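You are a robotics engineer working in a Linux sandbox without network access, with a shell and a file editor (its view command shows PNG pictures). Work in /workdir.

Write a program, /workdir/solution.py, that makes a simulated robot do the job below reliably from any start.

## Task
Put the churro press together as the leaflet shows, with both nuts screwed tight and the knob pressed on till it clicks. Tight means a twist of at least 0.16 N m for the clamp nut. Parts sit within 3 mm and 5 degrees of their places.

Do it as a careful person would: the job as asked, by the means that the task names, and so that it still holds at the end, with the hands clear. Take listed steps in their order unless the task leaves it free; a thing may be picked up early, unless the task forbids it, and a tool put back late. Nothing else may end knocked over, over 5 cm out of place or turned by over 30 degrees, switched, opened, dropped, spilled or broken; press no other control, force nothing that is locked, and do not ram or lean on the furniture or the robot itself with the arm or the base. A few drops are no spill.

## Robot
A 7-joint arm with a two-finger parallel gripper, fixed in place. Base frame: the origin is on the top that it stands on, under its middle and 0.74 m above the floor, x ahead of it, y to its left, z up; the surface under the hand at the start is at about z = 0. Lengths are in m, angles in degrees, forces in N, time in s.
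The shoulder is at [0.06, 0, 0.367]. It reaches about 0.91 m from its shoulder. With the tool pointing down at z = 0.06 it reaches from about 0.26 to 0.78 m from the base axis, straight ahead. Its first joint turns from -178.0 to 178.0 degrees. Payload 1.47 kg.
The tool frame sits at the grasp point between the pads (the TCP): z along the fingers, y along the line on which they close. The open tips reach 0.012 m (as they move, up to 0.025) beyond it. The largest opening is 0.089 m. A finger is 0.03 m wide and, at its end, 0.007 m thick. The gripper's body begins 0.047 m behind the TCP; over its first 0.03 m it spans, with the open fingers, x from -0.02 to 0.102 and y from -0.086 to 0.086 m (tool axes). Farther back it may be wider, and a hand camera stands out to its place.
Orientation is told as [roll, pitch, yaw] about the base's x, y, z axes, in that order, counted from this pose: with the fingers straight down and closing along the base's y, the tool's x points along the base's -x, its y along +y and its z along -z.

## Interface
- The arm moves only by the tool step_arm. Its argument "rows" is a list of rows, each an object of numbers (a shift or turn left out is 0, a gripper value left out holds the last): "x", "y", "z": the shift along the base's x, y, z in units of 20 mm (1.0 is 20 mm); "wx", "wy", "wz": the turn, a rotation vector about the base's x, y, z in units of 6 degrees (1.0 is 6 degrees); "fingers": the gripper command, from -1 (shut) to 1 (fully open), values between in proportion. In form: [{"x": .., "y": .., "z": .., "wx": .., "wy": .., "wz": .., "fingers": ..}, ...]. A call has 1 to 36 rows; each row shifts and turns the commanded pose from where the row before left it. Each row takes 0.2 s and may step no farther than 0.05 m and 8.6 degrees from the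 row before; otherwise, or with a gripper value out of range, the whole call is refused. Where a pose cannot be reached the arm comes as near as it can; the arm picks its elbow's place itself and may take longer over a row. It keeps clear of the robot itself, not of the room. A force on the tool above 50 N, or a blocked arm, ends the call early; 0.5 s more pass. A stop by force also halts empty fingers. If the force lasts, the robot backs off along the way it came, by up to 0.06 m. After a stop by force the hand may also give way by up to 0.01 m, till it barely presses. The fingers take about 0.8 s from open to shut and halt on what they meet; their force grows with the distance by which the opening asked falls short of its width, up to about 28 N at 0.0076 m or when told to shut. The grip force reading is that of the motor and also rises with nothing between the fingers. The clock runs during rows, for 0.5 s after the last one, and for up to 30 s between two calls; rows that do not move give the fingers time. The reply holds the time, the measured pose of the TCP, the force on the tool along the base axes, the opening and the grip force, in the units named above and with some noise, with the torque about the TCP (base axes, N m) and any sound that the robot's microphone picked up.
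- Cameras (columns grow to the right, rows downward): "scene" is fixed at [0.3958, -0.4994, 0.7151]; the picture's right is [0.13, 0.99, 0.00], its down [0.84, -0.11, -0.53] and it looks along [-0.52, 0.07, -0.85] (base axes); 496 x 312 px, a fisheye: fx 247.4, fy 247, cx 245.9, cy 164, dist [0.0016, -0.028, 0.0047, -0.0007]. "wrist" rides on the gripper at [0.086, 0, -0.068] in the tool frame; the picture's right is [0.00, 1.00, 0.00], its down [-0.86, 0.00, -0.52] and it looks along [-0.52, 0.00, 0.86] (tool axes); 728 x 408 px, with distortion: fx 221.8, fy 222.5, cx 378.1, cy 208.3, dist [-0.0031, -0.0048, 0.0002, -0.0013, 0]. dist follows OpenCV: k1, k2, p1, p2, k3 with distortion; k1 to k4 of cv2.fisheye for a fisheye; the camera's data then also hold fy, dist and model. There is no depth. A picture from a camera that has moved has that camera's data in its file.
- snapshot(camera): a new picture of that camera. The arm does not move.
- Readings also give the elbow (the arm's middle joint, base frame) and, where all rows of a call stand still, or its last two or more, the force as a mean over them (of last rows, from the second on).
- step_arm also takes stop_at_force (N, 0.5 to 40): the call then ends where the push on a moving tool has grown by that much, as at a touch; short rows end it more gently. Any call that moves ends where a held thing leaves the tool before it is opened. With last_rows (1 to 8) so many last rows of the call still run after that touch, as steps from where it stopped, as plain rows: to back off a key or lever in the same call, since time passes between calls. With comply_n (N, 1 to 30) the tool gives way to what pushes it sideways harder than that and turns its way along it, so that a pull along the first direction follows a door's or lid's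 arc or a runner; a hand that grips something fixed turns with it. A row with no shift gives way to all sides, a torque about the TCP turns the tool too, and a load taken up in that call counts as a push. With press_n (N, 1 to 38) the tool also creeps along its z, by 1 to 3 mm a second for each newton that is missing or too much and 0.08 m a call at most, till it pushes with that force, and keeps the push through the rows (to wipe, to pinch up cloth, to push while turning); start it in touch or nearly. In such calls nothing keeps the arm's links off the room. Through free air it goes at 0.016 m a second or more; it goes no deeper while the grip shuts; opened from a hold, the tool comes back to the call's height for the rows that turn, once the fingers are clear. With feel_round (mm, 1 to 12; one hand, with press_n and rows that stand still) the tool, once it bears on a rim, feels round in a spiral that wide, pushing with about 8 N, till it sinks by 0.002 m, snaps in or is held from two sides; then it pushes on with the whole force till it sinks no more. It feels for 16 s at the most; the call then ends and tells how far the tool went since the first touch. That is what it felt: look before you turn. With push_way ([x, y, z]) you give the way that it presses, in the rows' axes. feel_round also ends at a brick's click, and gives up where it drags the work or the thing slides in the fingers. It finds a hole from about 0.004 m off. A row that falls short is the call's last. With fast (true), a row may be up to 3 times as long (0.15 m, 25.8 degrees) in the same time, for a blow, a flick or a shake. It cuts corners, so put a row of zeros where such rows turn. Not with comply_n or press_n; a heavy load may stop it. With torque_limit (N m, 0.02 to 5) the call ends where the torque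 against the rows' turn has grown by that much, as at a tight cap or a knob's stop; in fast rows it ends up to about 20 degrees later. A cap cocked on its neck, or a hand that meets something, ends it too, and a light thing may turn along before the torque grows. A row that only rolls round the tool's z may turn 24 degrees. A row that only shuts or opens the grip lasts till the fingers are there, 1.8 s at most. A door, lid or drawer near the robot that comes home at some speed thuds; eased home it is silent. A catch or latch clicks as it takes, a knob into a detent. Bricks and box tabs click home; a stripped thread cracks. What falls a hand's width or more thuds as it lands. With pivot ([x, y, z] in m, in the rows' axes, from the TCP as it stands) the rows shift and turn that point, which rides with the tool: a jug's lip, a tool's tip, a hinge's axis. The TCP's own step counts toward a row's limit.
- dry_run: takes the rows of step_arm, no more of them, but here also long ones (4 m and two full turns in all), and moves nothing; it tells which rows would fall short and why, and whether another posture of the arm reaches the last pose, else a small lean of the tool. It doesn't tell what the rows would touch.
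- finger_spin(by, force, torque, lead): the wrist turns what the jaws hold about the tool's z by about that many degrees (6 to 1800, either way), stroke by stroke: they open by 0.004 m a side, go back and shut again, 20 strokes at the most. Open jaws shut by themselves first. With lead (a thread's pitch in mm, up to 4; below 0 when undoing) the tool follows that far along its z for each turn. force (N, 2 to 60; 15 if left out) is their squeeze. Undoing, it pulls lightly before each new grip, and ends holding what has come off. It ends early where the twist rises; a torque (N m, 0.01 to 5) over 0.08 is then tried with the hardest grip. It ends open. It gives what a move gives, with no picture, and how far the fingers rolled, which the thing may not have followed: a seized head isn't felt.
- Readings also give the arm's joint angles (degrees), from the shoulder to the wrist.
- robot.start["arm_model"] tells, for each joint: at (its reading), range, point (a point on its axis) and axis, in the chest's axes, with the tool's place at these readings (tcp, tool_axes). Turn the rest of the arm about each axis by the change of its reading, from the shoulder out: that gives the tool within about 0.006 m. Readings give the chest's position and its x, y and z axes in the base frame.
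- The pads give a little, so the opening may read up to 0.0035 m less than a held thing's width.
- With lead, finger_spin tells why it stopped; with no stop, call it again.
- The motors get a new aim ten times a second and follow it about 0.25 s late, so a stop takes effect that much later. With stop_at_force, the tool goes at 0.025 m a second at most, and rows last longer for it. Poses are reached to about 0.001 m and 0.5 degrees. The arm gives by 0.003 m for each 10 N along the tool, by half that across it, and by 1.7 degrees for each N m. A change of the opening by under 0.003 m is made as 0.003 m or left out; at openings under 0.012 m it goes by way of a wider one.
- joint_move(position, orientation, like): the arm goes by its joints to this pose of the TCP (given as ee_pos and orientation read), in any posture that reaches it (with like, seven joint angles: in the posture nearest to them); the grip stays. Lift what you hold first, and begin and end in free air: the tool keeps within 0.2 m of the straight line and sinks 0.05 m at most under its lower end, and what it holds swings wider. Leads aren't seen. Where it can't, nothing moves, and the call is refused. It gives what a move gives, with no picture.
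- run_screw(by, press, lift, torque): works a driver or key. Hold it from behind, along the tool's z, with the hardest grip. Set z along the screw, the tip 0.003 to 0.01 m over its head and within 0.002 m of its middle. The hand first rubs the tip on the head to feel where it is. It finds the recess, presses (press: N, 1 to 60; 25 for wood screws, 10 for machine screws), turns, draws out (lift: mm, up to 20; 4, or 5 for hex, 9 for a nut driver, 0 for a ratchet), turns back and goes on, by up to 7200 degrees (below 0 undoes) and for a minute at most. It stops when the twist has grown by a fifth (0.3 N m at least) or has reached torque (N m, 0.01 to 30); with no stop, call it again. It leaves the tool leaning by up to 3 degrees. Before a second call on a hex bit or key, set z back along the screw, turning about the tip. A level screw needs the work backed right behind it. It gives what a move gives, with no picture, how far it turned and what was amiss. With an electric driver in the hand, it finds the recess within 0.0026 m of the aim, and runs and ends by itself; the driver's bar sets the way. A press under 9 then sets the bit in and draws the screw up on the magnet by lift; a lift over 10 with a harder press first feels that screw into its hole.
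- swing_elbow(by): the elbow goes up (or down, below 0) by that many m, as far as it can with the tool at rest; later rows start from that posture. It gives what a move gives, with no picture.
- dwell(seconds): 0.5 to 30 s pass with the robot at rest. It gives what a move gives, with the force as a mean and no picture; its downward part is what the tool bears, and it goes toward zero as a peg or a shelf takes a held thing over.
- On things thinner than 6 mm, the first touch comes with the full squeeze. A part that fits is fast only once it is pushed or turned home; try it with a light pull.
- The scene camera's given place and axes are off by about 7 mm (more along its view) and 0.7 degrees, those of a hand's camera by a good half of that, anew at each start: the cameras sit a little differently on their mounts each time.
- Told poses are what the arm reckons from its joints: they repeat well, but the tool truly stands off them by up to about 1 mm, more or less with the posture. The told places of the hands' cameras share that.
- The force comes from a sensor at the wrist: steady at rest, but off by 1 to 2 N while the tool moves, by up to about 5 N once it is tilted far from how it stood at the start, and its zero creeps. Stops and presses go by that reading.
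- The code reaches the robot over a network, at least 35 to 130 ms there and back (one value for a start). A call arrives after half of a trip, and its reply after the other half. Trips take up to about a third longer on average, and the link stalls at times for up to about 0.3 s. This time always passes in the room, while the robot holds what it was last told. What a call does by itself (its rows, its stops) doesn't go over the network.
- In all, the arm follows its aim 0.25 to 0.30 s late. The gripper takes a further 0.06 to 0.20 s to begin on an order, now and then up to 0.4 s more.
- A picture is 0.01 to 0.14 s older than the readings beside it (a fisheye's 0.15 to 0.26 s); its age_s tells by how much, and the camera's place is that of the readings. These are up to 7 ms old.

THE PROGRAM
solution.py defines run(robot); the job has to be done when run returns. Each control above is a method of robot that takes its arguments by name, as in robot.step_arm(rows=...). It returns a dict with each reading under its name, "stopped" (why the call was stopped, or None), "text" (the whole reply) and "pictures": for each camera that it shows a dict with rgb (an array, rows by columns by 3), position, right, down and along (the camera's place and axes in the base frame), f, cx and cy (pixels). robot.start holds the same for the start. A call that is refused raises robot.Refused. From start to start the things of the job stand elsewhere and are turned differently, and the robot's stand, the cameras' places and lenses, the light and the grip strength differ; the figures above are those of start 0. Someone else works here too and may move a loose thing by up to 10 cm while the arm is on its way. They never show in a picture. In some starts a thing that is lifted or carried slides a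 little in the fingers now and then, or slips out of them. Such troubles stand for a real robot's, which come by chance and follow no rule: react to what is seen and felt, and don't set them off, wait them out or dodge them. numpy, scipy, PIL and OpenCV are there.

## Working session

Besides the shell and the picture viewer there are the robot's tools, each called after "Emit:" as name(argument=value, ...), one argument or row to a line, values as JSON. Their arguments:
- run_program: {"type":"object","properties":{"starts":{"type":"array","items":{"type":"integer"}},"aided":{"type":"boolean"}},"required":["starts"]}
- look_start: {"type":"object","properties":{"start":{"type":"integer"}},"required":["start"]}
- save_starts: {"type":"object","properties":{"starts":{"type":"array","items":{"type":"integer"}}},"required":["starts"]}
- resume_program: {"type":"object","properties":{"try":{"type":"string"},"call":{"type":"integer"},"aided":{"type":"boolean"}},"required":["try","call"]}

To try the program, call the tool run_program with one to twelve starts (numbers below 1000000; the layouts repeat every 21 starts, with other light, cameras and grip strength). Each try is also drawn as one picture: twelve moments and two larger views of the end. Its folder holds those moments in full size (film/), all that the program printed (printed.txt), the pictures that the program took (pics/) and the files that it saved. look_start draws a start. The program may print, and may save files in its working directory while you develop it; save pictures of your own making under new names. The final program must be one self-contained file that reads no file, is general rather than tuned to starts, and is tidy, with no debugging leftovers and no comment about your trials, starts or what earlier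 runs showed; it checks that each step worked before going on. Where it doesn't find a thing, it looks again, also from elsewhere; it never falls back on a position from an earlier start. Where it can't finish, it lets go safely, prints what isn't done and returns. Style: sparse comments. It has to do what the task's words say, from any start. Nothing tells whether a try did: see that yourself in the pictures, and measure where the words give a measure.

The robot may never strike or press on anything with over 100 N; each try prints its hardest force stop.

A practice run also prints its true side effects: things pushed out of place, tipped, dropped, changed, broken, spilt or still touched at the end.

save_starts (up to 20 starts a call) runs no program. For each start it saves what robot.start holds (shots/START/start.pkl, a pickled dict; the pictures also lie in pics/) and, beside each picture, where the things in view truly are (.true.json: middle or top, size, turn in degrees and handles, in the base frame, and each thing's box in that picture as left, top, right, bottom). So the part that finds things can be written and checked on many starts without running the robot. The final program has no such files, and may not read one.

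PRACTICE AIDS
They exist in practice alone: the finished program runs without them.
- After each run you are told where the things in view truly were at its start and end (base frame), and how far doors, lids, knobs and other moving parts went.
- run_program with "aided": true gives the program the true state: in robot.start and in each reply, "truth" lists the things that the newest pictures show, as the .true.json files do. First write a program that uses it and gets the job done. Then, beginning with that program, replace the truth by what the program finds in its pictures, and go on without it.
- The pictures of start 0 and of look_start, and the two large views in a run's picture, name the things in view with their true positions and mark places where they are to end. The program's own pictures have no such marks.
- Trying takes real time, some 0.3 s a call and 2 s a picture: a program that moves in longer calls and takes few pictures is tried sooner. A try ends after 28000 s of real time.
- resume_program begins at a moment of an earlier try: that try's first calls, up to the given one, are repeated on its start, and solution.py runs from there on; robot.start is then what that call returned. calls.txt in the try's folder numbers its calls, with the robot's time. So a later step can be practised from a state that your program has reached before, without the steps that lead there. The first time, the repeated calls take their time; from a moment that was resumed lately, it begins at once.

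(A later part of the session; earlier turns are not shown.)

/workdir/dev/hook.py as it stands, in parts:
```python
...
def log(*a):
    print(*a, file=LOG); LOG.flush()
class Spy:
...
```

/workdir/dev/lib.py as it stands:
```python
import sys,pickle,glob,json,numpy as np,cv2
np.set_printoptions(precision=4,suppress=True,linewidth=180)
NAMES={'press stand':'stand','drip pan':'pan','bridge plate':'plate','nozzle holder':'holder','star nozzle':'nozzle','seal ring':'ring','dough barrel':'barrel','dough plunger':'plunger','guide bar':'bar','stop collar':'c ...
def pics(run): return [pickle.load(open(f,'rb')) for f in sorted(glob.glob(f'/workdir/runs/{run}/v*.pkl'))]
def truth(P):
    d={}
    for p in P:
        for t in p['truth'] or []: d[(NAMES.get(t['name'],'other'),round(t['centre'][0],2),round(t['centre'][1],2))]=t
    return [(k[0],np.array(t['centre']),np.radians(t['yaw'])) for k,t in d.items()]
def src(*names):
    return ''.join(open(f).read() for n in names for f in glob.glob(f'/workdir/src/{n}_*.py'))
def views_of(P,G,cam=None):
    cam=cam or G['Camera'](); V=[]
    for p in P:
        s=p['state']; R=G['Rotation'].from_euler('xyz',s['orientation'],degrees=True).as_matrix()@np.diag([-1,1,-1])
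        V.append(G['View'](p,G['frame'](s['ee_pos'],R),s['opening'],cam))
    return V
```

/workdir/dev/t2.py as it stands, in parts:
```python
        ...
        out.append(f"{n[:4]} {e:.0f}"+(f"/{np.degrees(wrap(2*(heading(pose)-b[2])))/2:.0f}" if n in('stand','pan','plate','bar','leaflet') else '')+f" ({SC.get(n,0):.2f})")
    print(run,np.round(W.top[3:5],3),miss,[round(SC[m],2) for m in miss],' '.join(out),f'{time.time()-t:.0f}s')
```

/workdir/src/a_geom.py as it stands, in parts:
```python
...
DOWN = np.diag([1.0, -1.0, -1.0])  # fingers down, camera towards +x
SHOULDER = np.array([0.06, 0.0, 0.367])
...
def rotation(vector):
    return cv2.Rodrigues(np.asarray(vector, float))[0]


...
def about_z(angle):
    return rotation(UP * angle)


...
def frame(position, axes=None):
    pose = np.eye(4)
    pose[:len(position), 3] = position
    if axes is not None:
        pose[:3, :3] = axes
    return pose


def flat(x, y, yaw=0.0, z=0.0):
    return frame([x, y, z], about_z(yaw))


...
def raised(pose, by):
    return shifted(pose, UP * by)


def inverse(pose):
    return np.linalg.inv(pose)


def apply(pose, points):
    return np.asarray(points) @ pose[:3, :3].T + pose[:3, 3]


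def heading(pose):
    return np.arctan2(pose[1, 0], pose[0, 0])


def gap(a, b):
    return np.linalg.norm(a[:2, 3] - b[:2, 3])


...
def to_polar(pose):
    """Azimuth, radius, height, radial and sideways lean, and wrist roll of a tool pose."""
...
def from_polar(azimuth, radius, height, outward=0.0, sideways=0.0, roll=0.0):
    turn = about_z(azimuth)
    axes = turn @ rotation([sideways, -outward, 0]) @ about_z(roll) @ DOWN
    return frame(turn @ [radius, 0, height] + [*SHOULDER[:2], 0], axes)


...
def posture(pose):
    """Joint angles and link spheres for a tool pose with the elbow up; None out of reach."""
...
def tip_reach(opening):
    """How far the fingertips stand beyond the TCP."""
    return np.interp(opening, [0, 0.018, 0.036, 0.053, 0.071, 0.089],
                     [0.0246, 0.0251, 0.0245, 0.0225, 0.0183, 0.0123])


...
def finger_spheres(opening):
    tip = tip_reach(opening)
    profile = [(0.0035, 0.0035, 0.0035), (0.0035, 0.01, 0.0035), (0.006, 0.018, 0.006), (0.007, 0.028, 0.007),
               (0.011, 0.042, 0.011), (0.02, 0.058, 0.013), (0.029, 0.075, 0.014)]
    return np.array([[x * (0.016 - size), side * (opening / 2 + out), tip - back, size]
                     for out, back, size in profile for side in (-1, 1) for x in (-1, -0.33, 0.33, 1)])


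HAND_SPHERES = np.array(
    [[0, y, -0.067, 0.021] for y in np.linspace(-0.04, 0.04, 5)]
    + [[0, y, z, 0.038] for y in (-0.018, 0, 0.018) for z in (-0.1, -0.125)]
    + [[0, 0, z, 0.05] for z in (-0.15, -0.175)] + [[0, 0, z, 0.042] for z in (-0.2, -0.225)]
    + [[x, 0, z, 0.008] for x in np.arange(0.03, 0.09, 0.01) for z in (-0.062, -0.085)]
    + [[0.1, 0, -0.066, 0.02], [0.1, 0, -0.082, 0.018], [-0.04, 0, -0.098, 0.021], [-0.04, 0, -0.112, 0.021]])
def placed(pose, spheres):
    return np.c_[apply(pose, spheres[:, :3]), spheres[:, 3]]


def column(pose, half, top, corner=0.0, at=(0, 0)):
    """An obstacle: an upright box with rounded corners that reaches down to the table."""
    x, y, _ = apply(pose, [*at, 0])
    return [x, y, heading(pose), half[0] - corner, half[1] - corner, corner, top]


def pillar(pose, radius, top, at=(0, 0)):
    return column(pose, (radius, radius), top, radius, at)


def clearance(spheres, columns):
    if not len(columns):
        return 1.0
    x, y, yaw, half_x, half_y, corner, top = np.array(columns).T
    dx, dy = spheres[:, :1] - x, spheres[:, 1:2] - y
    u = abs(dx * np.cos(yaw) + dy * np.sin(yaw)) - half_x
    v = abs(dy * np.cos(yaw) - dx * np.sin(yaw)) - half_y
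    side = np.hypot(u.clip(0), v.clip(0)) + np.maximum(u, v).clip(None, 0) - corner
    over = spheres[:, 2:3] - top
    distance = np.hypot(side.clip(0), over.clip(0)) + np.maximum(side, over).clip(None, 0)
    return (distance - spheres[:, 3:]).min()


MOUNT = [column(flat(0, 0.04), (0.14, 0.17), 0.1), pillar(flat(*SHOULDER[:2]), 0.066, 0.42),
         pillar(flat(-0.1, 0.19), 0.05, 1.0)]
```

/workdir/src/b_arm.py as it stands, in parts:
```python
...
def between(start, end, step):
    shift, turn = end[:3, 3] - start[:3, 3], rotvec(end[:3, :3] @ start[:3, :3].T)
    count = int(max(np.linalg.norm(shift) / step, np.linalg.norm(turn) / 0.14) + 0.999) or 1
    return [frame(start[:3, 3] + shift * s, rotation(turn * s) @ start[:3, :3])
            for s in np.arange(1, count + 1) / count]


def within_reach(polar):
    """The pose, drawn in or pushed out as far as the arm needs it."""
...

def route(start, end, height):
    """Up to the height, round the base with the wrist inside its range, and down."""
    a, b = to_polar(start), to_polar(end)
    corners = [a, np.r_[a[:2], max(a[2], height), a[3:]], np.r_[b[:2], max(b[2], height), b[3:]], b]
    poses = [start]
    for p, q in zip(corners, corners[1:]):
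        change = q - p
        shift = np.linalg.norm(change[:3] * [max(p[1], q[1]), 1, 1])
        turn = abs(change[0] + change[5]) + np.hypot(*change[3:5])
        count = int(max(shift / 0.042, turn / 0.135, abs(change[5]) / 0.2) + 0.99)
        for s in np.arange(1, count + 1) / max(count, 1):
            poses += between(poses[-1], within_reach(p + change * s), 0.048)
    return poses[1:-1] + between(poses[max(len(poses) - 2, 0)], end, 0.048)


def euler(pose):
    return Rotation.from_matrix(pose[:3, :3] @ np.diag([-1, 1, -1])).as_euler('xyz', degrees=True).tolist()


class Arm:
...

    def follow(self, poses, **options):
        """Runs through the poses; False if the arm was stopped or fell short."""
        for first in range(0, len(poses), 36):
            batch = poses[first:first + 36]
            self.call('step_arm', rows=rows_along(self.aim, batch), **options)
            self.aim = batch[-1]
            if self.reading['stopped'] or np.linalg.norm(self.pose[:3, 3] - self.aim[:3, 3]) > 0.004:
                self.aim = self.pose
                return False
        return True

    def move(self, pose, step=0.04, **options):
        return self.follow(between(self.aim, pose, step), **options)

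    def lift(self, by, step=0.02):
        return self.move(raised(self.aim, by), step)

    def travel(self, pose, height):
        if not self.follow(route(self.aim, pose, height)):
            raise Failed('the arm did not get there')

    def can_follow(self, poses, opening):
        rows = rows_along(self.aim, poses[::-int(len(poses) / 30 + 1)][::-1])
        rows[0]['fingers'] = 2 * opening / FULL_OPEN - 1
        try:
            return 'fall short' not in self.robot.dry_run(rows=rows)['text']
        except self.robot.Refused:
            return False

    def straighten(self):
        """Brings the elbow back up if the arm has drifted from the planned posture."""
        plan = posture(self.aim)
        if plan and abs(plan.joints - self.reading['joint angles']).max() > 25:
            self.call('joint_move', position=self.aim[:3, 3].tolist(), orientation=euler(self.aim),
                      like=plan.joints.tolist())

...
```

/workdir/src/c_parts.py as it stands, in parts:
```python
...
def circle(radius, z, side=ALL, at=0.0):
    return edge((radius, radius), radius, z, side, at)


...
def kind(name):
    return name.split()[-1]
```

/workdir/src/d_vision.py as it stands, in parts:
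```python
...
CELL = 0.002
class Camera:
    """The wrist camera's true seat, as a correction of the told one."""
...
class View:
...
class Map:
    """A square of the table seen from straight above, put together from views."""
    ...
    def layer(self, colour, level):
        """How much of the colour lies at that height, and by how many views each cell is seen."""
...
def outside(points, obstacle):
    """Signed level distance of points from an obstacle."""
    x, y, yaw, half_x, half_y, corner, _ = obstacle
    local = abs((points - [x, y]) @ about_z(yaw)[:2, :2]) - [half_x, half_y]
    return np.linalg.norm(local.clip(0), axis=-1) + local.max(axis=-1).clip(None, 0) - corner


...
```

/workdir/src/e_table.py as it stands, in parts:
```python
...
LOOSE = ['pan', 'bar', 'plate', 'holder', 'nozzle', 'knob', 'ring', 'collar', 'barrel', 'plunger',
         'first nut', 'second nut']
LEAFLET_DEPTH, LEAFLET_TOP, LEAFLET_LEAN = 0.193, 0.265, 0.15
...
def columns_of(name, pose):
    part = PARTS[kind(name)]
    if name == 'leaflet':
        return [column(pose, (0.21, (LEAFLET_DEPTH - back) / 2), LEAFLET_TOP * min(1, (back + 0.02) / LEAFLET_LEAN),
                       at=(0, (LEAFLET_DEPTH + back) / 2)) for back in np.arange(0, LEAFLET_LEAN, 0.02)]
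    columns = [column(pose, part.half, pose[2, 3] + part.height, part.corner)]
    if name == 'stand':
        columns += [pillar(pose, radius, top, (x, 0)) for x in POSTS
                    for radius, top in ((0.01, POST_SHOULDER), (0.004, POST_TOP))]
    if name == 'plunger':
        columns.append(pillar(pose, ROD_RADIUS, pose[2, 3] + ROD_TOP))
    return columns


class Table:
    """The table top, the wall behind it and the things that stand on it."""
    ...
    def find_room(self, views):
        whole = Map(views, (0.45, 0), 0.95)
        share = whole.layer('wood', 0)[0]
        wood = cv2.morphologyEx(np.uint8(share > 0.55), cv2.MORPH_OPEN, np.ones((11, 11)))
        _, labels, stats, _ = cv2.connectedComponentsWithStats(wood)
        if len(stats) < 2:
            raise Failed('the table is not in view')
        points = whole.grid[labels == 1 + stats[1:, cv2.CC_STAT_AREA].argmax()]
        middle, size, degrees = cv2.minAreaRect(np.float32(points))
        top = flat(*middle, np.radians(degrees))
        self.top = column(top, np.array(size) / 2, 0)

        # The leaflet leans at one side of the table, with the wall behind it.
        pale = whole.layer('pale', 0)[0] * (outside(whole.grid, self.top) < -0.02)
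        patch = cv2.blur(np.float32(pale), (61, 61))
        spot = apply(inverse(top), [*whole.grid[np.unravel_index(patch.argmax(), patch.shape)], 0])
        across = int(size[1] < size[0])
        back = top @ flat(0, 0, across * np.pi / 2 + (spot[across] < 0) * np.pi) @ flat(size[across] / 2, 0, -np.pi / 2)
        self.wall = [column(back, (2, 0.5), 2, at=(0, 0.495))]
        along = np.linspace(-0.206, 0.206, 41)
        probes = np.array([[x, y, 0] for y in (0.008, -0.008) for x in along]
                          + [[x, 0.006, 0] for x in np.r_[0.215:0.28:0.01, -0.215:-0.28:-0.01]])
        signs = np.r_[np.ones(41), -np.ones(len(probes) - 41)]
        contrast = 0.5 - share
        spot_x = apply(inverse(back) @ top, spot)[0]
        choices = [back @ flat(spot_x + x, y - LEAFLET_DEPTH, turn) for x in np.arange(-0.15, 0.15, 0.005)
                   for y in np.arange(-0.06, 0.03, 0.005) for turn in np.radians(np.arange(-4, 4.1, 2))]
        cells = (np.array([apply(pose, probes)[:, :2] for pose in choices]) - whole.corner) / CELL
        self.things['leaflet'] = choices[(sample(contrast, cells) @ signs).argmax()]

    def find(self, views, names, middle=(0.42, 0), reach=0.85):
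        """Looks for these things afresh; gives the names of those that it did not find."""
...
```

```bash
cd /workdir/src && python3 - <<'E'
s=open('e_table.py').read()
s=s.replace("share = whole.layer('wood', 0)[0]","share, seen = whole.layer('wood', 0)").replace("contrast = 0.5 - share","contrast = (0.5 - share) * seen.clip(0, 1)")
s=s.replace("column(pose, (0.21, (LEAFLET_DEPTH","column(pose, (0.217, (LEAFLET_DEPTH")
open('e_table.py','w').write(s)
s=open('b_arm.py').read()
a=s.index("def route("); b=s.index("def euler(")
s=s[:a]+'''def leg(start, end):
    """Poses round the base from one polar pose to another, with the wrist inside its range."""
    change = end - start
    shift = np.linalg.norm(change[:3] * [max(start[1], end[1]), 1, 1])
    turn = abs(change[0] + change[5]) + np.hypot(*change[3:5])
    count = int(max(shift / 0.042, turn / 0.135, abs(change[5]) / 0.2) + 0.99)
    return [within_reach(start + change * step / count) for step in range(1, count + 1)]


def route(start, end, height, inside=1.0):
    """The poses up to a height, across (turning no farther out than inside) and down."""
    a, b = to_polar(start), to_polar(end)
    corners = [np.r_[p[0], min(p[1], limit), max(p[2], height), p[3:]]
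               for p, limit in ((a, 1), (a, inside), (b, inside), (b, 1))]
    across = [pose for p, q in zip(corners, corners[1:]) for pose in leg(p, q)]
    return leg(a, corners[0]), across, leg(corners[-1], b)[:-1] + [end]


'''+s[b:]
a=s.index("    def travel("); b=s.index("    def can_follow(")
s=s[:a]+s[b:]
s=s.replace('''        for first in range(0, len(poses), 36):
            batch = poses[first:first + 36]
''','''        poses = [step for a, b in zip([self.aim] + poses, poses) for step in between(a, b, 0.049)]
        poses += poses[-1:] * still
        for first in range(0, len(poses), 36):
            batch = poses[first:first + 36]
''').replace("def follow(self, poses, **options):","def follow(self, poses, still=0, **options):").replace("/ 0.14) + 0.999","/ 0.145) + 0.999").replace(".max() > 25:",".max() > 12:")
open('b_arm.py','w').write(s)
E
cat > f_plan.py <<'E'

# ---------------------------------------------------------------- choosing grips and ways

Grip = namedtuple('Grip', 'at facing width tip spare fits')  # fits: good for putting the part in
Grasp = namedtuple('Grasp', 'hand grip direct')
TIPS = {'holder': 0.025, 'nozzle': 0.0305, 'ring': 0.0025, 'barrel': 0.083, 'plunger': 0.126, 'nut': 0.003,
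        'collar': 0.002, 'knob': 0.014}
HEIGHTS = (0.1, 0.16, 0.22, 0.28, 0.33, 0.38, 0.43, 0.48)


def grips(name):
    turns = np.radians([0, 180])
    if name == 'pan':
        return ([Grip((0, y), a, 0.003, 0.007, 0.018, True) for y in (-0.0265, 0.0265) for a in turns]
                + [Grip((x, 0), a + np.pi / 2, 0.003, 0.006, 0.018, False) for x in (-0.0435, 0.0435) for a in turns]
                + [Grip((x, 0), a, 0.056, 0.003, 0.012, False) for x in (-0.02, 0, 0.02) for a in turns])
    if name == 'plate':
        return ([Grip((0, y), a, 0.0158, 0.002, 0.011, True) for y in (-0.0191, 0.0191) for a in turns]
                + [Grip((x, 0), a, 0.054, 0.002, 0.011, False) for x in np.linspace(-0.07, 0.07, 7) for a in turns])
    if name == 'bar':
        return [Grip((x, 0), a, 0.036, 0.002, 0.012, abs(x) < 0.001) for x in np.linspace(-0.07, 0.07, 7) for a in turns]
    width = 2 * ROD_RADIUS if name == 'plunger' else 2 * PARTS[kind(name)].half[0]
    return [Grip((0, 0), a, width, TIPS[kind(name)], 0.012, True) for a in np.radians(np.arange(0, 360, 15))]


def hand_for(grip, lean):
    """The tool pose in the part's frame. A leaning finger takes the part with its lower corner."""
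    axes = about_z(grip.facing) @ rotation([0, lean, 0]) @ DOWN
    aside = np.interp(abs(lean), [0, 0.26, 0.79], [0, 0.008, 0.013])
    height = max(grip.tip, 0.002 + (0.015 - aside) * abs(np.sin(lean)))
    tip = np.array([*grip.at, height]) - np.sign(lean) * aside * axes[:, 0]
    return frame(tip - tip_reach(grip.width) * axes[:, 2], axes)


@lru_cache(maxsize=None)
def part_spheres(name):
    part = PARTS[kind(name)]
    radius = part.half[1]
    spheres = [[x, 0, z, radius] for x in np.linspace(-1, 1, 7) * (part.half[0] - radius)
               for z in np.arange(0.6 * radius, max(part.height, radius), 0.02)]
    return np.unique(spheres, axis=0)


def room(hand, opening, obstacles, also=(), load=None):
    """By how much the arm stands clear of the obstacles, beyond a margin; also is only for the hand's body."""
    arm = posture(hand)
    if arm is None or abs(arm.joints[6]) > 162 or arm.joints[3] > 177:
        return -1.0
    fingers, body = placed(hand, finger_spheres(round(opening, 3))), placed(hand, HAND_SPHERES)
    gaps = [clearance(fingers, obstacles) - 0.002, clearance(body, obstacles + list(also)) - 0.006,
            clearance(arm.spheres, obstacles) - 0.008, clearance(np.vstack([fingers, body]), MOUNT) - 0.01,
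            (body[:, 2] - body[:, 3]).min() - 0.006]
    if load is not None:
        gaps.append(clearance(placed(hand, load), obstacles) - 0.002)
    return min(gaps)


def discomfort(hand, margin):
    return (0.015 - min(margin, 0.015)) / 0.005 + 10 * (margin < 0) + (posture(hand).joints[6] / 150) ** 2


def grasps(name, pose, obstacles):
    """The ways to take a part that lies at the pose, the best first."""
    found = []
    for degrees in (0, 10, 20, 30, 38, 46, 54):
        for grip in grips(name):
            for lean in {degrees, -degrees}:
                hand = pose @ hand_for(grip, np.radians(lean))
                margin = room(hand, grip.width + grip.spare, obstacles, columns_of(name, pose))
                if margin > -0.006:
                    direct = grip.fits and lean == 0
                    cost = discomfort(hand, margin) + (0 if direct else 4 + degrees / 12 + abs(grip.at[0]) / 0.04)
                    found.append((cost, Grasp(hand, grip, direct)))
        if found and min(cost for cost, _ in found) < 4 + degrees / 12:
            break
    return [grasp for _, grasp in sorted(found, key=lambda item: item[0])]


def way(start, end, opening, obstacles, load=None):
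    """The lowest route on which arm and load stay well clear, else the clearest."""
    best = None
    for inside in (1.0, 0.45, 0.33):
        for height in HEIGHTS:
            if height > end[2, 3] - 0.05:
                legs = route(start, end, height, inside)
                margin = min([crossing_room(pose, opening, obstacles, load) for pose in legs[1]] + [1])
                if margin > 0.02:
                    return legs
                if best is None or margin > best[0] + 0.002:
                    best = margin, legs
    return best[1]


def crossing_room(hand, opening, obstacles, load):
    spheres = [HAND_SPHERES, finger_spheres(round(opening, 3))] + ([] if load is None else [load])
    spheres, arm = placed(hand, np.vstack(spheres)), posture(hand)
    if arm is None:
        return -1.0
    return min(clearance(spheres, obstacles), clearance(arm.spheres, obstacles), (spheres[:, 2] - spheres[:, 3]).min())


def resting_places(name, pose, hand, opening, table):
    """Tool poses that set a held part down where it can be taken again from straight above."""
    obstacles, held = table.obstacles(but=name), inverse(hand) @ pose
    azimuth = to_polar(hand)[0]
    spots = [from_polar(a, r, 0) for a in np.radians(np.arange(-100, 101, 6)) for r in np.arange(0.28, 0.63, 0.04)]
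    for spot in sorted(spots, key=lambda spot: gap(spot, pose)):
        for turn in np.radians([0, 35, -35, 70, -70]):
            place = flat(*spot[:2, 3], heading(pose) + to_polar(spot)[0] - azimuth + turn)
            body = placed(place, part_spheres(name))
            if outside(body[:, :2], table.top).max() > -0.07 or clearance(body, obstacles) < 0.025:
                continue
            again = (place @ hand_for(grip, 0) for grip in grips(name) if grip.fits)
            if room(place @ inverse(held), opening, obstacles) > 0.01 and any(
                    room(other, opening, obstacles) > 0.012 for other in again):
                yield place @ inverse(held)
                break

E
cat > ../dev/t_survey.py <<'E'
SURVEY = [(-80, 0.33, 0), (-62, 0.38, 33), (-22, 0.38, 33), (0, 0.33, 0), (22, 0.38, 33), (62, 0.38, 33), (80, 0.33, 0)]
def run(robot):
    r = Spy(robot); arm = Arm(r); cam = Camera(); W = Table()
    def look(): return View(r.snapshot(camera='wrist')['pictures']['wrist'], arm.pose, arm.opening, cam)
    def go(pose, legs=None):
        up, across, down = legs or way(arm.aim, pose, arm.opening, W.obstacles())
        if up + across: arm.follow(up + across); arm.straighten()
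        arm.follow(down, still=1)
    V = []
    for az, rad, lean in SURVEY[::1 if to_polar(arm.aim)[0] < 0 else -1]:
        p = from_polar(np.radians(az), rad, 0.42, np.radians(lean)); go(p, route(arm.aim, p, 0.42, 0.38)); V.append(look())
    W.find_room(V); print(W.find(V, ['stand'] + LOOSE[:-2] + ['rest'] + LOOSE[-2:]))
    S = W.things['stand']
    hs = [S @ flat(0, 0, a, 0.31) @ frame([0], DOWN) for a in np.radians([50, 130, 230, 310])]
    for h in sorted(hs, key=lambda h: to_polar(h)[5]):
        if room(h, .089, W.obstacles()) < 0: log('skip'); continue
        go(h); look()
        low = raised(h, -0.15); m = room(low, 0.06, W.obstacles()); log('low', m)
        if m > 0: arm.grip(.06); arm.move(low, still=1); look(); arm.move(h); arm.grip(.089)
    for n in LOOSE:
        if n not in W.things: continue
        g = grasps(n, W.things[n], W.obstacles(but=n))
        if not g: log(n, 'NO GRASP'); continue
        g = g[0]; log(n, g.direct, g.grip, to_polar(g.hand))
        w = g.grip.width + g.grip.spare
        arm.lift(0.06); arm.grip(w)
        hov = raised(g.hand, 0.06); go(hov); look(); log('dry', arm.can_follow([g.hand], w))
E
cd ../dev; cat > t4.py <<'E'
from lib import *
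import time
exec(src('a','b','c','d','e','f'))
for run in sys.argv[1:]:
    P=pics(run)[:8]; V=views_of(P,globals()); W=Table(); W.find_room(V); W.find(V,['stand']+LOOSE[:-2]+['rest']+LOOSE[-2:]); out=[]; t=time.time()
    T=truth(P); L=[x for x in T if x[0]=='leaflet'][0]; out.append('leaf%.0f'%(1e3*np.linalg.norm(apply(W.things['leaflet'],[0,.0965,0])[:2]-L[1][:2])))
    for n in ['pan','plate','holder','nozzle','ring','barrel','plunger','bar','first nut','second nut','collar','knob']:
        pose=W.things[n]; ob=W.obstacles(but=n); G=grasps(n,pose,ob)
        if not G: out.append(n+' NONE'); W.things.pop(n); continue
        g=G[0]; m=room(g.hand,g.grip.width+g.grip.spare,ob,columns_of(n,pose))
        if not g.direct or m<.004:
            s=f"{n}(r{to_polar(pose@frame([0],DOWN))[1]:.2f} lean{np.degrees(np.arccos(-g.hand[2,2])):.0f} at{g.grip.at[0]:.2f} m{m*1e3:.0f}"
            if not g.direct:
                p=next(resting_places(n,pose,g.hand,g.grip.width+g.grip.spare,W),None); s+=' NOPLACE' if p is None else f' d{gap(p,g.hand):.2f}'
            out.append(s+')')
        W.things.pop(n)
    print(run,' '.join(out),f'{time.time()-t:.0f}s')
E
python3 t4.py 009_start{0..9}
```

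```text
009_start0 leaf6 plate(r0.18 lean0 at-0.05 m14 d0.12) plunger(r0.76 lean20 at0.00 m21 d0.16) bar(r0.59 lean10 at0.02 m16 d0.09) second nut(r0.13 lean20 at0.00 m4 d0.15) knob(r0.80 lean30 at0.00 m16 d0.20) 0s
009_start1 leaf23 holder(r0.82 lean30 at0.00 m27 d0.22) first nut(r0.17 lean20 at0.00 m16 d0.13) second nut(r0.80 lean30 at0.00 m50 d0.20) 0s
009_start2 leaf8 plate(r0.17 lean0 at-0.05 m24 d0.11) knob(r0.82 lean30 at0.00 m37 d0.22) 0s
009_start3 leaf11 ring(r0.75 lean10 at0.00 m58 d0.15) second nut(r0.20 lean10 at0.00 m35 d0.08) 0s
009_start4 leaf38 ring NONE plunger(r0.79 lean20 at0.00 m39 d0.19) bar(r0.72 lean0 at-0.02 m40 d0.18) first nut(r0.17 lean20 at0.00 m20 d0.11) second nut(r0.73 lean10 at0.00 m38 d0.37) 1s
009_start5 leaf9 plate(r0.18 lean20 at0.00 m0 d0.10) first nut(r0.38 lean0 at0.00 m2) 0s
009_start6 leaf10 ring(r0.74 lean10 at0.00 m58 d0.14) barrel(r0.22 lean10 at0.00 m35 d0.06) first nut(r0.50 lean10 at0.00 m20 d0.05) 0s
009_start7 leaf7 second nut(r0.19 lean20 at0.00 m12 d0.10) 0s
009_start8 leaf5 plunger(r0.80 lean30 at0.00 m40 d0.24) first nut(r0.56 lean0 at0.00 m0) second nut(r0.13 lean20 at0.00 m14 d0.15) knob(r0.59 lean10 at0.00 m27 d0.08) 0s
009_start9 leaf13 plunger(r0.82 lean30 at0.00 m40 d0.29) bar NONE first nut(r0.78 lean20 at0.00 m13 d0.21) collar(r0.64 lean10 at0.00 m31 d0.10) 0s
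```

```bash
cd /workdir/src && python3 - <<'E'
s=open('a_geom.py').read()
s=s.replace('''def column(pose, half, top, corner=0.0, at=(0, 0)):
    """An obstacle: an upright box with rounded corners that reaches down to the table."""''','''def column(pose, half, top, corner=0.0, at=(0, 0), bottom=-1.0):
    """An obstacle: an upright box with rounded corners."""''').replace("half[1] - corner, corner, top]","half[1] - corner, corner, top, bottom]")
s=s.replace("half_y, corner, top = np.array","half_y, corner, top, bottom = np.array").replace("over = spheres[:, 2:3] - top","over = np.maximum(spheres[:, 2:3] - top, bottom - spheres[:, 2:3])")
s=s.replace('''MOUNT = [column(flat(0, 0.04), (0.14, 0.17), 0.1), pillar(flat(*SHOULDER[:2]), 0.066, 0.42),
         pillar(flat(-0.1, 0.19), 0.05, 1.0)]''','''MOUNT = [column(flat(0, 0.04), (0.138, 0.17), 0.1, bottom=0.055), pillar(flat(0, 0), 0.125, 0.1),
         pillar(flat(*SHOULDER[:2]), 0.066, 0.42), pillar(flat(-0.1, 0.19), 0.05, 1.0)]''')
open('a_geom.py','w').write(s)
s=open('d_vision.py').read()
s=s.replace("x, y, yaw, half_x, half_y, corner, _ = obstacle","x, y, yaw, half_x, half_y, corner = obstacle[:6]")
open('d_vision.py','w').write(s)
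s=open('f_plan.py').read()
s=s.replace('''def hand_for(grip, lean):
    """The tool pose in the part's frame. A leaning finger takes the part with its lower corner."""
    axes = about_z(grip.facing) @ rotation([0, lean, 0]) @ DOWN
    aside = np.interp(abs(lean), [0, 0.26, 0.79], [0, 0.008, 0.013])
    height = max(grip.tip, 0.002 + (0.015 - aside) * abs(np.sin(lean)))
''','''def hand_for(grip, lean=0.0, roll=0.0):
    """The tool pose in the part's frame. A leaning finger takes the part with its lower corner."""
    axes = about_z(grip.facing) @ rotation([roll, 0, 0]) @ rotation([0, lean, 0]) @ DOWN
    aside = np.interp(abs(lean), [0, 0.26, 0.79], [0, 0.008, 0.013])
    low = (0.015 - aside) * abs(np.sin(lean)) + (grip.width / 2 + 0.012) * abs(np.sin(roll))
    height = max(grip.tip, 0.002 + low)
''')
s=s.replace('''@lru_cache(maxsize=None)
def part_spheres''','''def backed(hand, by=0.06):
    return hand @ frame([0, 0, -by])


@lru_cache(maxsize=None)
def part_spheres''')
a=s.index("    found = []"); b=s.index("    return [grasp for _, grasp in sorted")
s=s[:a]+'''    found, itself = [], columns_of(name, pose)
    rolls = (0, 6, 11) if name in ('pan', 'plate', 'bar') else (0,)
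    for effort, lean, roll in sorted((lean / 12 + roll / 2, lean, roll) for lean in LEANS for roll in rolls):
        if found and min(cost for cost, _ in found) < 4 + effort:
            break
        for grip, a, b in product(grips(name), {lean, -lean}, {roll, -roll}):
            if grip.width * roll > 0.41:
                continue
            hand, opening = pose @ hand_for(grip, *np.radians([a, b])), grip.width + grip.spare
            margin = room(hand, opening, obstacles, itself)
            if margin > -0.006:
                margin = min(margin, room(backed(hand), opening, obstacles))
            if margin > -0.006:
                direct = grip.fits and not effort
                cost = discomfort(hand, margin) + (0 if direct else 4 + effort + abs(grip.at[0]) / 0.04)
                found.append((cost, Grasp(hand, grip, direct)))
'''+s[b:]
s=s.replace("HEIGHTS = ","LEANS = (0, 10, 20, 30, 38, 46, 54)\nHEIGHTS = ").replace("hand_for(grip, 0) for","hand_for(grip) for")
open('f_plan.py','w').write(s)
s=open('a_geom.py').read().replace("lru_cache\n\nimport cv2","lru_cache\nfrom itertools import product\n\nimport cv2"); open('a_geom.py','w').write(s)
E
cd ../dev; sed -i 's/hov = raised(g.hand, 0.06)/hov = backed(g.hand)/' t_survey.py; python3 t4.py 009_start{4,5,9}; python3 - <<'E'
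from lib import *
exec(src('a','b','c','d','e','f'))
T=[]
for run in ('009_start4','009_start1'):
    P=pics(run); V=views_of(P,globals()); M=Map(V,(.45,0),.95); sh,seen=M.layer('wood',0); im=np.dstack([seen.clip(0,1)*90,sh*255,sh*255]).astype(np.uint8)
    L=[x for x in truth(P) if x[0]=='leaflet'][0]; Lp=flat(*L[1][:2],L[2])@flat(0,-.0965)
    for x in (-.21,.21): cv2.circle(im,tuple(((apply(Lp,[x,0,0])[:2]-M.corner)/CELL).astype(int).tolist()),3,(0,0,255),-1)
    T.append(im[250:800,150:800])
cv2.imwrite('w0.png',np.hstack(T))
E
```

```text
009_start4 leaf38 ring(r0.23 lean10 at0.00 m-0 d0.14) plunger(r0.79 lean20 at0.00 m39 d0.19) bar(r0.72 lean0 at-0.02 m40 d0.18) first nut(r0.17 lean20 at0.00 m18 d0.11) second nut(r0.73 lean10 at0.00 m38 d0.37) 1s
009_start5 leaf9 plate(r0.18 lean20 at0.00 m2 d0.10) first nut(r0.38 lean0 at0.00 m2) 0s
009_start9 leaf13 plate(r0.19 lean0 at-0.05 m38 d0.09) holder(r0.22 lean10 at0.00 m15 d0.06) plunger(r0.82 lean30 at0.00 m40 d0.29) bar(r0.74 lean6 at0.02 m54 d0.14) first nut(r0.78 lean20 at0.00 m13 d0.21) collar(r0.64 lean10 at0.00 m31 d0.10) 0s
```

View /workdir/dev/w0.png

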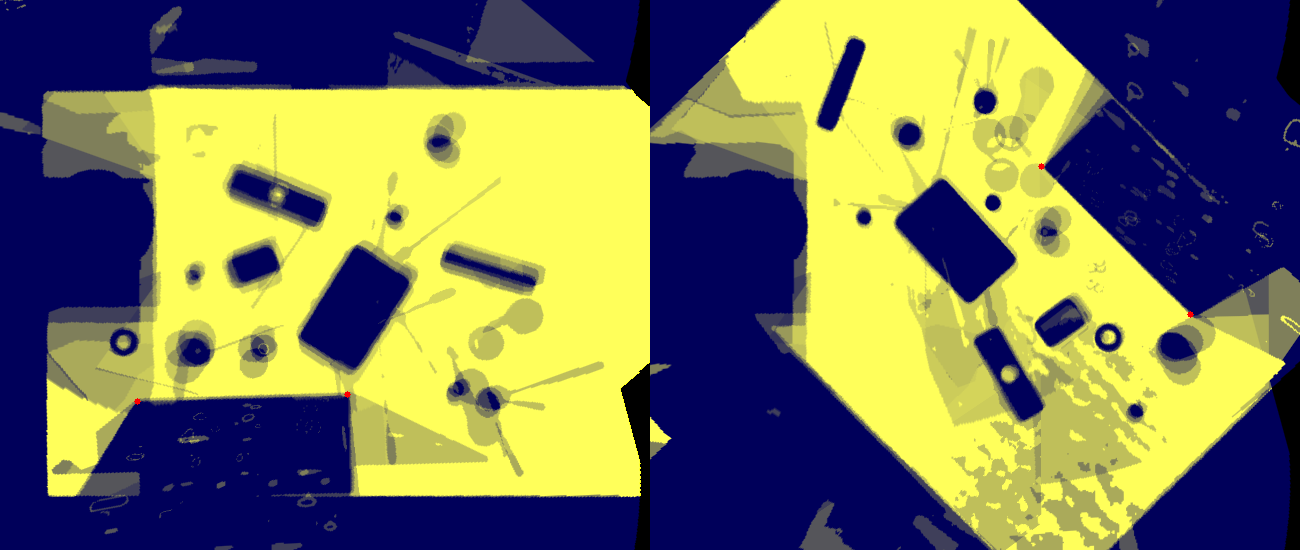

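```bash
cd /workdir; sed -i 's/np.arange(-0.15, 0.15, 0.005)/np.arange(-0.26, 0.26, 0.005)/' src/e_table.py; cd dev; python3 t4.py 009_start{1,4}; cd ..; cat src/[a-f]_*.py dev/hook.py dev/t_survey.py > solution.py
```

```text
009_start1 leaf3 holder(r0.82 lean30 at0.00 m27 d0.22) first nut(r0.17 lean20 at0.00 m16 d0.13) second nut(r0.80 lean30 at0.00 m50 d0.20) 0s
009_start4 leaf5 ring(r0.23 lean30 at0.00 m1 d0.19) plunger(r0.79 lean20 at0.00 m39 d0.19) bar(r0.72 lean0 at-0.02 m40 d0.18) first nut(r0.17 lean20 at0.00 m18 d0.11) second nut(r0.73 lean10 at0.00 m38 d0.37) 1s
```

Emit:
run_program(
  starts=[12,13,14,15,16,17,18,19],
  aided=true,
)

```text
start 12: the program ran to its end; ended at 196 s after 138 calls; force stops 0; side effects: none; picture: runs/010_start12/film.png
truly, at the start (base frame, m): press stand middle [0.445, 0.091, 0.122], turned -141.0 degrees; drip pan middle [0.662, 0.397, 0.009], turned -11.0 degrees; bridge plate middle [0.498, 0.406, 0.006], turned -135.0 degrees; nozzle holder middle [0.779, 0.306, 0.022], turned -153.0 degrees; star nozzle middle [0.553, 0.243, 0.019], turned 87.0 degrees; seal ring middle [0.738, 0.229, 0.004], turned -55.0 degrees; dough barrel middle [0.386, -0.108, 0.055], turned 1.0 degrees; dough plunger middle [0.237, 0.163, 0.076], turned -179.0 degrees; guide bar middle [0.155, -0.144, 0.007], turned 36.0 degrees; stop collar middle [0.2, -0.233, 0.006], turned 150.0 degrees; clamp nut middle [0.57, 0.051, 0.008], turned -150.0 degrees; clamp nut middle [0.312, -0.058, 0.008], turned 57.0 degrees; palm knob middle [0.491, -0.088, 0.017], turned -41.0 degrees
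truly, at the end (base frame, m): press stand middle [0.445, 0.091, 0.122], turned -141.0 degrees; drip pan middle [0.662, 0.397, 0.009], turned -11.0 degrees; nozzle holder middle [0.779, 0.306, 0.022], turned -153.0 degrees; star nozzle middle [0.553, 0.243, 0.019], turned 87.0 degrees; seal ring middle [0.738, 0.229, 0.004], turned -55.0 degrees; dough barrel middle [0.386, -0.108, 0.055], turned 1.0 degrees; dough plunger middle [0.237, 0.163, 0.076], turned -179.0 degrees; guide bar middle [0.155, -0.144, 0.007], turned 36.0 degrees; stop collar middle [0.2, -0.233, 0.006], turned 150.0 degrees; clamp nut middle [0.57, 0.051, 0.008], turned -150.0 degrees; clamp nut middle [0.312, -0.058, 0.008], turned 57.0 degrees; palm knob middle [0.491, -0.088, 0.017], turned -41.0 degrees; nozzle rest middle [0.668, 0.166, 0.016], turned 45.0 degrees
[]

start 13: the program crashed; ended at 24 s after 19 calls; force stops 0; side effects: none; picture: runs/010_start13/film.png
truly, at the start (base frame, m): press stand middle [0.47, -0.129, 0.122], turned -33.0 degrees; drip pan middle [0.318, 0.011, 0.009], turned -41.0 degrees; bridge plate middle [0.2, -0.128, 0.006], turned 141.0 degrees; nozzle holder middle [0.295, 0.142, 0.022], turned 126.0 degrees; star nozzle middle [0.586, -0.024, 0.019], turned -123.0 degrees; seal ring middle [0.177, 0.147, 0.004], turned 92.0 degrees; dough barrel middle [0.714, -0.035, 0.055], turned -73.0 degrees; dough plunger middle [0.72, -0.239, 0.076], turned 70.0 degrees; guide bar middle [0.688, -0.371, 0.007], turned 151.0 degrees; stop collar middle [0.516, -0.339, 0.006], turned -9.0 degrees; clamp nut middle [0.46, 0.063, 0.008], turned 91.0 degrees; clamp nut middle [0.63, -0.108, 0.008], turned 135.0 degrees; palm knob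 middle [0.802, -0.337, 0.017], turned 20.0 degrees; nozzle rest middle [0.4, 0.103, 0.016], turned 135.0 degrees; churro press leaflet middle [0.548, 0.222, 0.133], turned -44.0 degrees
truly, at the end (base frame, m): press stand middle [0.47, -0.129, 0.122], turned -33.0 degrees; drip pan middle [0.318, 0.011, 0.009], turned -41.0 degrees; bridge plate middle [0.2, -0.128, 0.006], turned 141.0 degrees; nozzle holder middle [0.295, 0.142, 0.022], turned 126.0 degrees; star nozzle middle [0.586, -0.024, 0.019], turned -123.0 degrees; seal ring middle [0.177, 0.147, 0.004], turned 92.0 degrees; dough barrel middle [0.714, -0.035, 0.055], turned -73.0 degrees; dough plunger middle [0.72, -0.239, 0.076], turned 70.0 degrees; guide bar middle [0.688, -0.371, 0.007], turned 151.0 degrees; stop collar middle [0.516, -0.339, 0.006], turned -9.0 degrees; clamp nut middle [0.46, 0.063, 0.008], turned 91.0 degrees; clamp nut middle [0.63, -0.108, 0.008], turned 135.0 degrees; palm knob middle [0.802, -0.337, 0.017], turned 20.0 degrees
Traceback (most recent call last):
  File "solution.py", line 270, in call
    self.reading = getattr(self.robot, control)(**arguments)
                   ~~~~~~~~~~~~~~~~~~~~~~~~~~~~^^^^^^^^^^^^^
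  File "solution.py", line 861, in f
    out = getattr(s.r, name)(**k)
Refused: it found no way there; nothing moved

During handling of the above exception, another exception occurred:

Traceback (most recent call last):
  File "solution.py", line 887, in run
    p = from_polar(np.radians(az), rad, 0.42, np.radians(lean)); go(p, route(arm.aim, p, 0.42, 0.38)); V.append(look())
                                                                 ~~^^^^^^^^^^^^^^^^^^^^^^^^^^^^^^^^^^
  File "solution.py", line 883, in go
    if up + across: arm.follow(up + across); arm.straighten()
                                             ~~~~~~~~~~~~~~^^
  File "solution.py", line 308, in straighten
    self.call('joint_move', position=self.aim[:3, 3].tolist(), orientation=euler(self.aim),
    ~~~~~~~~~^^^^^^^^^^^^^^^^^^^^^^^^^^^^^^^^^^^^^^^^^^^^^^^^^^^^^^^^^^^^^^^^^^^^^^^^^^^^^^
  File "solution.py", line 272, in call
    raise Failed(f'the robot refused a move ({refusal})')
<run_path>.Failed: the robot refused a move (it found no way there; nothing moved)

start 14: the program ran to its end; ended at 159 s after 105 calls; force stops 0; side effects: none; picture: runs/010_start14/film.png
truly, at the start (base frame, m): press stand middle [0.268, -0.135, 0.122], turned -97.0 degrees; drip pan middle [0.335, 0.065, 0.009], turned 96.0 degrees; bridge plate middle [0.199, 0.141, 0.006], turned -90.0 degrees; nozzle holder middle [0.295, 0.172, 0.022], turned -78.0 degrees; star nozzle middle [0.199, 0.288, 0.019], turned -138.0 degrees; seal ring middle [0.333, 0.271, 0.004], turned -47.0 degrees; dough barrel middle [0.189, -0.402, 0.055], turned 49.0 degrees; dough plunger middle [0.278, -0.434, 0.076], turned -180.0 degrees; guide bar middle [0.067, -0.336, 0.007], turned -71.0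 degrees; stop collar middle [0.439, -0.144, 0.006], turned -85.0 degrees; clamp nut middle [0.315, 0.368, 0.008], turned -167.0 degrees; clamp nut middle [0.369, -0.297, 0.008], turned -32.0 degrees; palm knob middle [0.436, -0.369, 0.017], turned -125.0 degrees
truly, at the end (base frame, m): press stand middle [0.268, -0.135, 0.122], turned -97.0 degrees; drip pan middle [0.335, 0.065, 0.009], turned 96.0 degrees; bridge plate middle [0.199, 0.141, 0.006], turned -90.0 degrees; star nozzle middle [0.199, 0.288, 0.019], turned -138.0 degrees; seal ring middle [0.333, 0.271, 0.004], turned -47.0 degrees; dough barrel middle [0.189, -0.402, 0.055], turned 49.0 degrees; dough plunger middle [0.278, -0.434, 0.076], turned -180.0 degrees; guide bar middle [0.067, -0.336, 0.007], turned -71.0 degrees; stop collar middle [0.439, -0.144, 0.006], turned -85.0 degrees; clamp nut middle [0.315, 0.368, 0.008], turned -167.0 degrees; clamp nut middle [0.369, -0.297, 0.008], turned -32.0 degrees; palm knob middle [0.436, -0.369, 0.017], turned -125.0 degrees; nozzle rest middle [0.405, 0.09, 0.016], turned 90.0 degrees
[]

start 15: the program ran to its end; ended at 158 s after 105 calls; force stops 0; side effects: none; picture: runs/010_start15/film.png
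truly, at the start (base frame, m): press stand middle [0.222, -0.116, 0.122], turned -105.0 degrees; drip pan middle [0.269, 0.072, 0.009], turned -90.0 degrees; bridge plate middle [0.166, 0.156, 0.006], turned -98.0 degrees; nozzle holder middle [0.388, 0.171, 0.022], turned 1.0 degrees; star nozzle middle [0.439, -0.191, 0.019], turned -157.0 degrees; seal ring middle [0.344, 0.334, 0.004], turned -100.0 degrees; dough barrel middle [0.431, -0.322, 0.055], turned -157.0 degrees; dough plunger middle [0.235, -0.571, 0.076], turned 127.0 degrees; guide bar middle [0.162, -0.357, 0.007], turned -105.0 degrees; stop collar middle [0.355, -0.45, 0.006], turned -6.0 degrees; clamp nut middle [0.273, 0.295, 0.008], turned -117.0 degrees; clamp nut middle [0.096, -0.227, 0.008], turned -171.0 degrees; palm knob middle [0.298, -0.322, 0.017], turned 136.0 degrees; churro press leaflet middle [0.542, 0.09, 0.133], turned -90.0 degrees; nozzle rest middle [0.355, 0.09, 0.016], turned 90.0 degrees
truly, at the end (base frame, m): press stand middle [0.222, -0.116, 0.122], turned -105.0 degrees; drip pan middle [0.269, 0.072, 0.009], turned -90.0 degrees; bridge plate middle [0.166, 0.156, 0.006], turned -98.0 degrees; nozzle holder middle [0.388, 0.171, 0.022], turned 1.0 degrees; star nozzle middle [0.439, -0.191, 0.019], turned -157.0 degrees; seal ring middle [0.344, 0.334, 0.004], turned -100.0 degrees; dough barrel middle [0.431, -0.322, 0.055], turned -157.0 degrees; dough plunger middle [0.235, -0.571, 0.076], turned 127.0 degrees; guide bar middle [0.162, -0.357, 0.007], turned -105.0 degrees; stop collar middle [0.355, -0.45, 0.006], turned -6.0 degrees; clamp nut middle [0.273, 0.295, 0.008], turned -117.0 degrees; clamp nut middle [0.096, -0.227, 0.008], turned -171.0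 degrees; palm knob middle [0.298, -0.322, 0.017], turned 136.0 degrees; nozzle rest middle [0.355, 0.09, 0.016], turned 90.0 degrees; churro press leaflet middle [0.542, 0.09, 0.133], turned -90.0 degrees
[]

start 16: the program ran to its end; ended at 203 s after 141 calls; force stops 0; side effects: none; picture: runs/010_start16/film.png
truly, at the start (base frame, m): press stand middle [0.321, -0.305, 0.122], turned -156.0 degrees; drip pan middle [0.318, -0.129, 0.009], turned 144.0 degrees; bridge plate middle [0.188, -0.041, 0.006], turned -111.0 degrees; nozzle holder middle [0.31, 0.077, 0.022], turned -169.0 degrees; star nozzle middle [0.323, -0.022, 0.019], turned -20.0 degrees; seal ring middle [0.399, 0.093, 0.004], turned -40.0 degrees; dough barrel middle [0.513, -0.357, 0.055], turned -176.0 degrees; dough plunger middle [0.501, -0.568, 0.076], turned 59.0 degrees; guide bar middle [0.042, -0.342, 0.007], turned 33.0 degrees; stop collar middle [0.445, -0.457, 0.006], turned 112.0 degrees; clamp nut middle [0.245, 0.209, 0.008], turned -94.0 degrees; clamp nut middle [0.347, -0.483, 0.008], turned 61.0 degrees; palm knob middle [0.279, -0.474, 0.017], turned 105.0 degrees; churro press leaflet middle [0.572, 0.008, 0.133], turned -91.0 degrees; nozzle rest middle [0.405, -0.06, 0.016], turned 90.0 degrees
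truly, at the end (base frame, m): press stand middle [0.321, -0.305, 0.122], turned -156.0 degrees; drip pan middle [0.318, -0.129, 0.009], turned 144.0 degrees; nozzle holder middle [0.31, 0.077, 0.022], turned -169.0 degrees; star nozzle middle [0.323, -0.022, 0.019], turned -20.0 degrees; seal ring middle [0.399, 0.093, 0.004], turned -40.0 degrees; dough barrel middle [0.513, -0.357, 0.055], turned -176.0 degrees; dough plunger middle [0.501, -0.568, 0.076], turned 59.0 degrees; guide bar middle [0.042, -0.342, 0.007], turned 33.0 degrees; stop collar middle [0.445, -0.457, 0.006], turned 112.0 degrees; clamp nut middle [0.245, 0.209, 0.008], turned -94.0 degrees; clamp nut middle [0.347, -0.483, 0.008], turned 61.0 degrees; palm knob middle [0.279, -0.474, 0.017], turned 105.0 degrees; nozzle rest middle [0.405, -0.06, 0.016], turned 90.0 degrees
[]

start 17: the program crashed; ended at 151 s after 107 calls; force stops 0; side effects: none; picture: runs/010_start17/film.png
truly, at the start (base frame, m): press stand middle [0.504, -0.14, 0.122], turned 134.0 degrees; drip pan middle [0.343, -0.034, 0.009], turned -20.0 degrees; bridge plate middle [0.31, -0.154, 0.006], turned -48.0 degrees; nozzle holder middle [0.354, 0.119, 0.022], turned -119.0 degrees; star nozzle middle [0.662, -0.043, 0.019], turned -125.0 degrees; seal ring middle [0.419, 0.173, 0.004], turned 140.0 degrees; dough barrel middle [0.634, -0.287, 0.055], turned 150.0 degrees; dough plunger middle [0.806, -0.033, 0.076], turned -1.0 degrees; guide bar middle [0.56, -0.492, 0.007], turned 112.0 degrees; stop collar middle [0.703, -0.325, 0.006], turned 92.0 degrees; clamp nut middle [0.257, 0.087, 0.008], turned 109.0 degrees; clamp nut middle [0.567, -0.339, 0.008], turned 107.0 degrees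; palm knob middle [0.585, -0.009, 0.017], turned 116.0 degrees; nozzle rest middle [0.47, 0.103, 0.016], turned 135.0 degrees; churro press leaflet middle [0.613, 0.225, 0.133], turned -45.0 degrees
truly, at the end (base frame, m): press stand middle [0.504, -0.14, 0.122], turned 134.0 degrees; drip pan middle [0.343, -0.034, 0.009], turned -20.0 degrees; bridge plate middle [0.31, -0.154, 0.006], turned -48.0 degrees; nozzle holder middle [0.354, 0.119, 0.022], turned -119.0 degrees; star nozzle middle [0.662, -0.043, 0.019], turned -125.0 degrees; seal ring middle [0.419, 0.173, 0.004], turned 140.0 degrees; dough barrel middle [0.634, -0.287, 0.055], turned 150.0 degrees; dough plunger middle [0.806, -0.033, 0.076], turned -1.0 degrees; guide bar middle [0.56, -0.492, 0.007], turned 112.0 degrees; stop collar middle [0.703, -0.325, 0.006], turned 92.0 degrees; clamp nut middle [0.257, 0.087, 0.008], turned 109.0 degrees; clamp nut middle [0.567, -0.339, 0.008], turned 107.0 degrees; palm knob middle [0.585, -0.009, 0.017], turned 116.0 degrees
[]
Traceback (most recent call last):
  File "solution.py", line 270, in call
    self.reading = getattr(self.robot, control)(**arguments)
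                   ~~~~~~~~~~~~~~~~~~~~~~~~~~~~^^^^^^^^^^^^^
  File "solution.py", line 861, in f
    out = getattr(s.r, name)(**k)
Refused: it found no way there; nothing moved

During handling of the above exception, another exception occurred:

Traceback (most recent call last):
  File "solution.py", line 903, in run
    hov = backed(g.hand); go(hov); look(); log('dry', arm.can_follow([g.hand], w))
                          ~~^^^^^
  File "solution.py", line 883, in go
    if up + across: arm.follow(up + across); arm.straighten()
                                             ~~~~~~~~~~~~~~^^
  File "solution.py", line 308, in straighten
    self.call('joint_move', position=self.aim[:3, 3].tolist(), orientation=euler(self.aim),
    ~~~~~~~~~^^^^^^^^^^^^^^^^^^^^^^^^^^^^^^^^^^^^^^^^^^^^^^^^^^^^^^^^^^^^^^^^^^^^^^^^^^^^^^
  File "solution.py", line 272, in call
    raise Failed(f'the robot refused a move ({refusal})')
<run_path>.Failed: the robot refused a move (it found no way there; nothing moved)

start 18: the program ran to its end; ended at 178 s after 127 calls; force stops 0; side effects: none; picture: runs/010_start18/film.png
truly, at the start (base frame, m): press stand middle [0.539, -0.092, 0.122], turned 49.0 degrees; drip pan middle [0.298, 0.221, 0.009], turned 131.0 degrees; bridge plate middle [0.21, 0.042, 0.006], turned -32.0 degrees; nozzle holder middle [0.26, 0.336, 0.022], turned -102.0 degrees; star nozzle middle [0.38, -0.037, 0.019], turned -143.0 degrees; seal ring middle [0.371, 0.084, 0.004], turned -174.0 degrees; dough barrel middle [0.69, -0.186, 0.055], turned -31.0 degrees; dough plunger middle [0.832, -0.073, 0.076], turned 17.0 degrees; guide bar middle [0.57, -0.312, 0.007], turned 32.0 degrees; stop collar middle [0.745, -0.048, 0.006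], turned 168.0 degrees; clamp nut middle [0.079, 0.261, 0.008], turned 172.0 degrees; clamp nut middle [0.426, -0.285, 0.008], turned 140.0 degrees; palm knob middle [0.629, -0.4, 0.017], turned 147.0 degrees
truly, at the end (base frame, m): press stand middle [0.539, -0.092, 0.122], turned 49.0 degrees; drip pan middle [0.298, 0.221, 0.009], turned 131.0 degrees; bridge plate middle [0.21, 0.042, 0.006], turned -32.0 degrees; nozzle holder middle [0.26, 0.336, 0.022], turned -102.0 degrees; star nozzle middle [0.38, -0.037, 0.019], turned -143.0 degrees; seal ring middle [0.371, 0.084, 0.004], turned -174.0 degrees; dough barrel middle [0.69, -0.186, 0.055], turned -31.0 degrees; dough plunger middle [0.832, -0.073, 0.076], turned 17.0 degrees; guide bar middle [0.57, -0.312, 0.007], turned 32.0 degrees; stop collar middle [0.745, -0.048, 0.006], turned 168.0 degrees; clamp nut middle [0.079, 0.261, 0.008], turned 172.0 degrees; clamp nut middle [0.426, -0.285, 0.008], turned 140.0 degrees; palm knob middle [0.629, -0.4, 0.017], turned 147.0 degrees; nozzle rest middle [0.4, 0.173, 0.016], turned 135.0 degrees
[]

start 19: the program ran to its end; ended at 185 s after 136 calls; force stops 0; side effects: none; picture: runs/010_start19/film.png
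truly, at the start (base frame, m): press stand middle [0.341, -0.35, 0.122], turned -151.0 degrees; drip pan middle [0.334, -0.13, 0.009], turned -77.0 degrees; bridge plate middle [0.181, -0.105, 0.006], turned -97.0 degrees; nozzle holder middle [0.39, 0.127, 0.022], turned 176.0 degrees; star nozzle middle [0.431, -0.176, 0.023], turned -56.0 degrees; seal ring middle [0.437, -0.082, 0.004], turned -146.0 degrees; dough barrel middle [0.31, -0.508, 0.055], turned 101.0 degrees; dough plunger middle [0.148, -0.485, 0.076], turned 53.0 degrees; guide bar middle [0.133, -0.654, 0.007], turned 10.0 degrees; stop collar middle [0.373, -0.753, 0.006], turned 163.0 degrees; clamp nut middle [0.357, -0.007, 0.008], turned 3.0 degrees; clamp nut middle [0.46, -0.712, 0.008], turned 163.0 degrees; palm knob middle [0.232, -0.55, 0.017], turned -152.0 degrees; nozzle rest middle [0.431, -0.176, 0.016], turned 124.0 degrees
truly, at the end (base frame, m): press stand middle [0.341, -0.35, 0.122], turned -151.0 degrees; drip pan middle [0.334, -0.13, 0.009], turned -77.0 degrees; bridge plate middle [0.181, -0.105, 0.006], turned -97.0 degrees; nozzle holder middle [0.39, 0.127, 0.022], turned 176.0 degrees; star nozzle middle [0.431, -0.176, 0.023], turned -56.0 degrees; seal ring middle [0.437, -0.082, 0.004], turned -146.0 degrees; dough barrel middle [0.31, -0.508, 0.055], turned 101.0 degrees; dough plunger middle [0.148, -0.485, 0.076], turned 53.0 degrees; guide bar middle [0.133, -0.654, 0.007], turned 10.0 degrees; clamp nut middle [0.357, -0.007, 0.008], turned 3.0 degrees; nozzle rest middle [0.431, -0.176, 0.016], turned 124.0 degrees; churro press leaflet middle [0.593, -0.089, 0.133], turned -91.0 degrees
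[]
```

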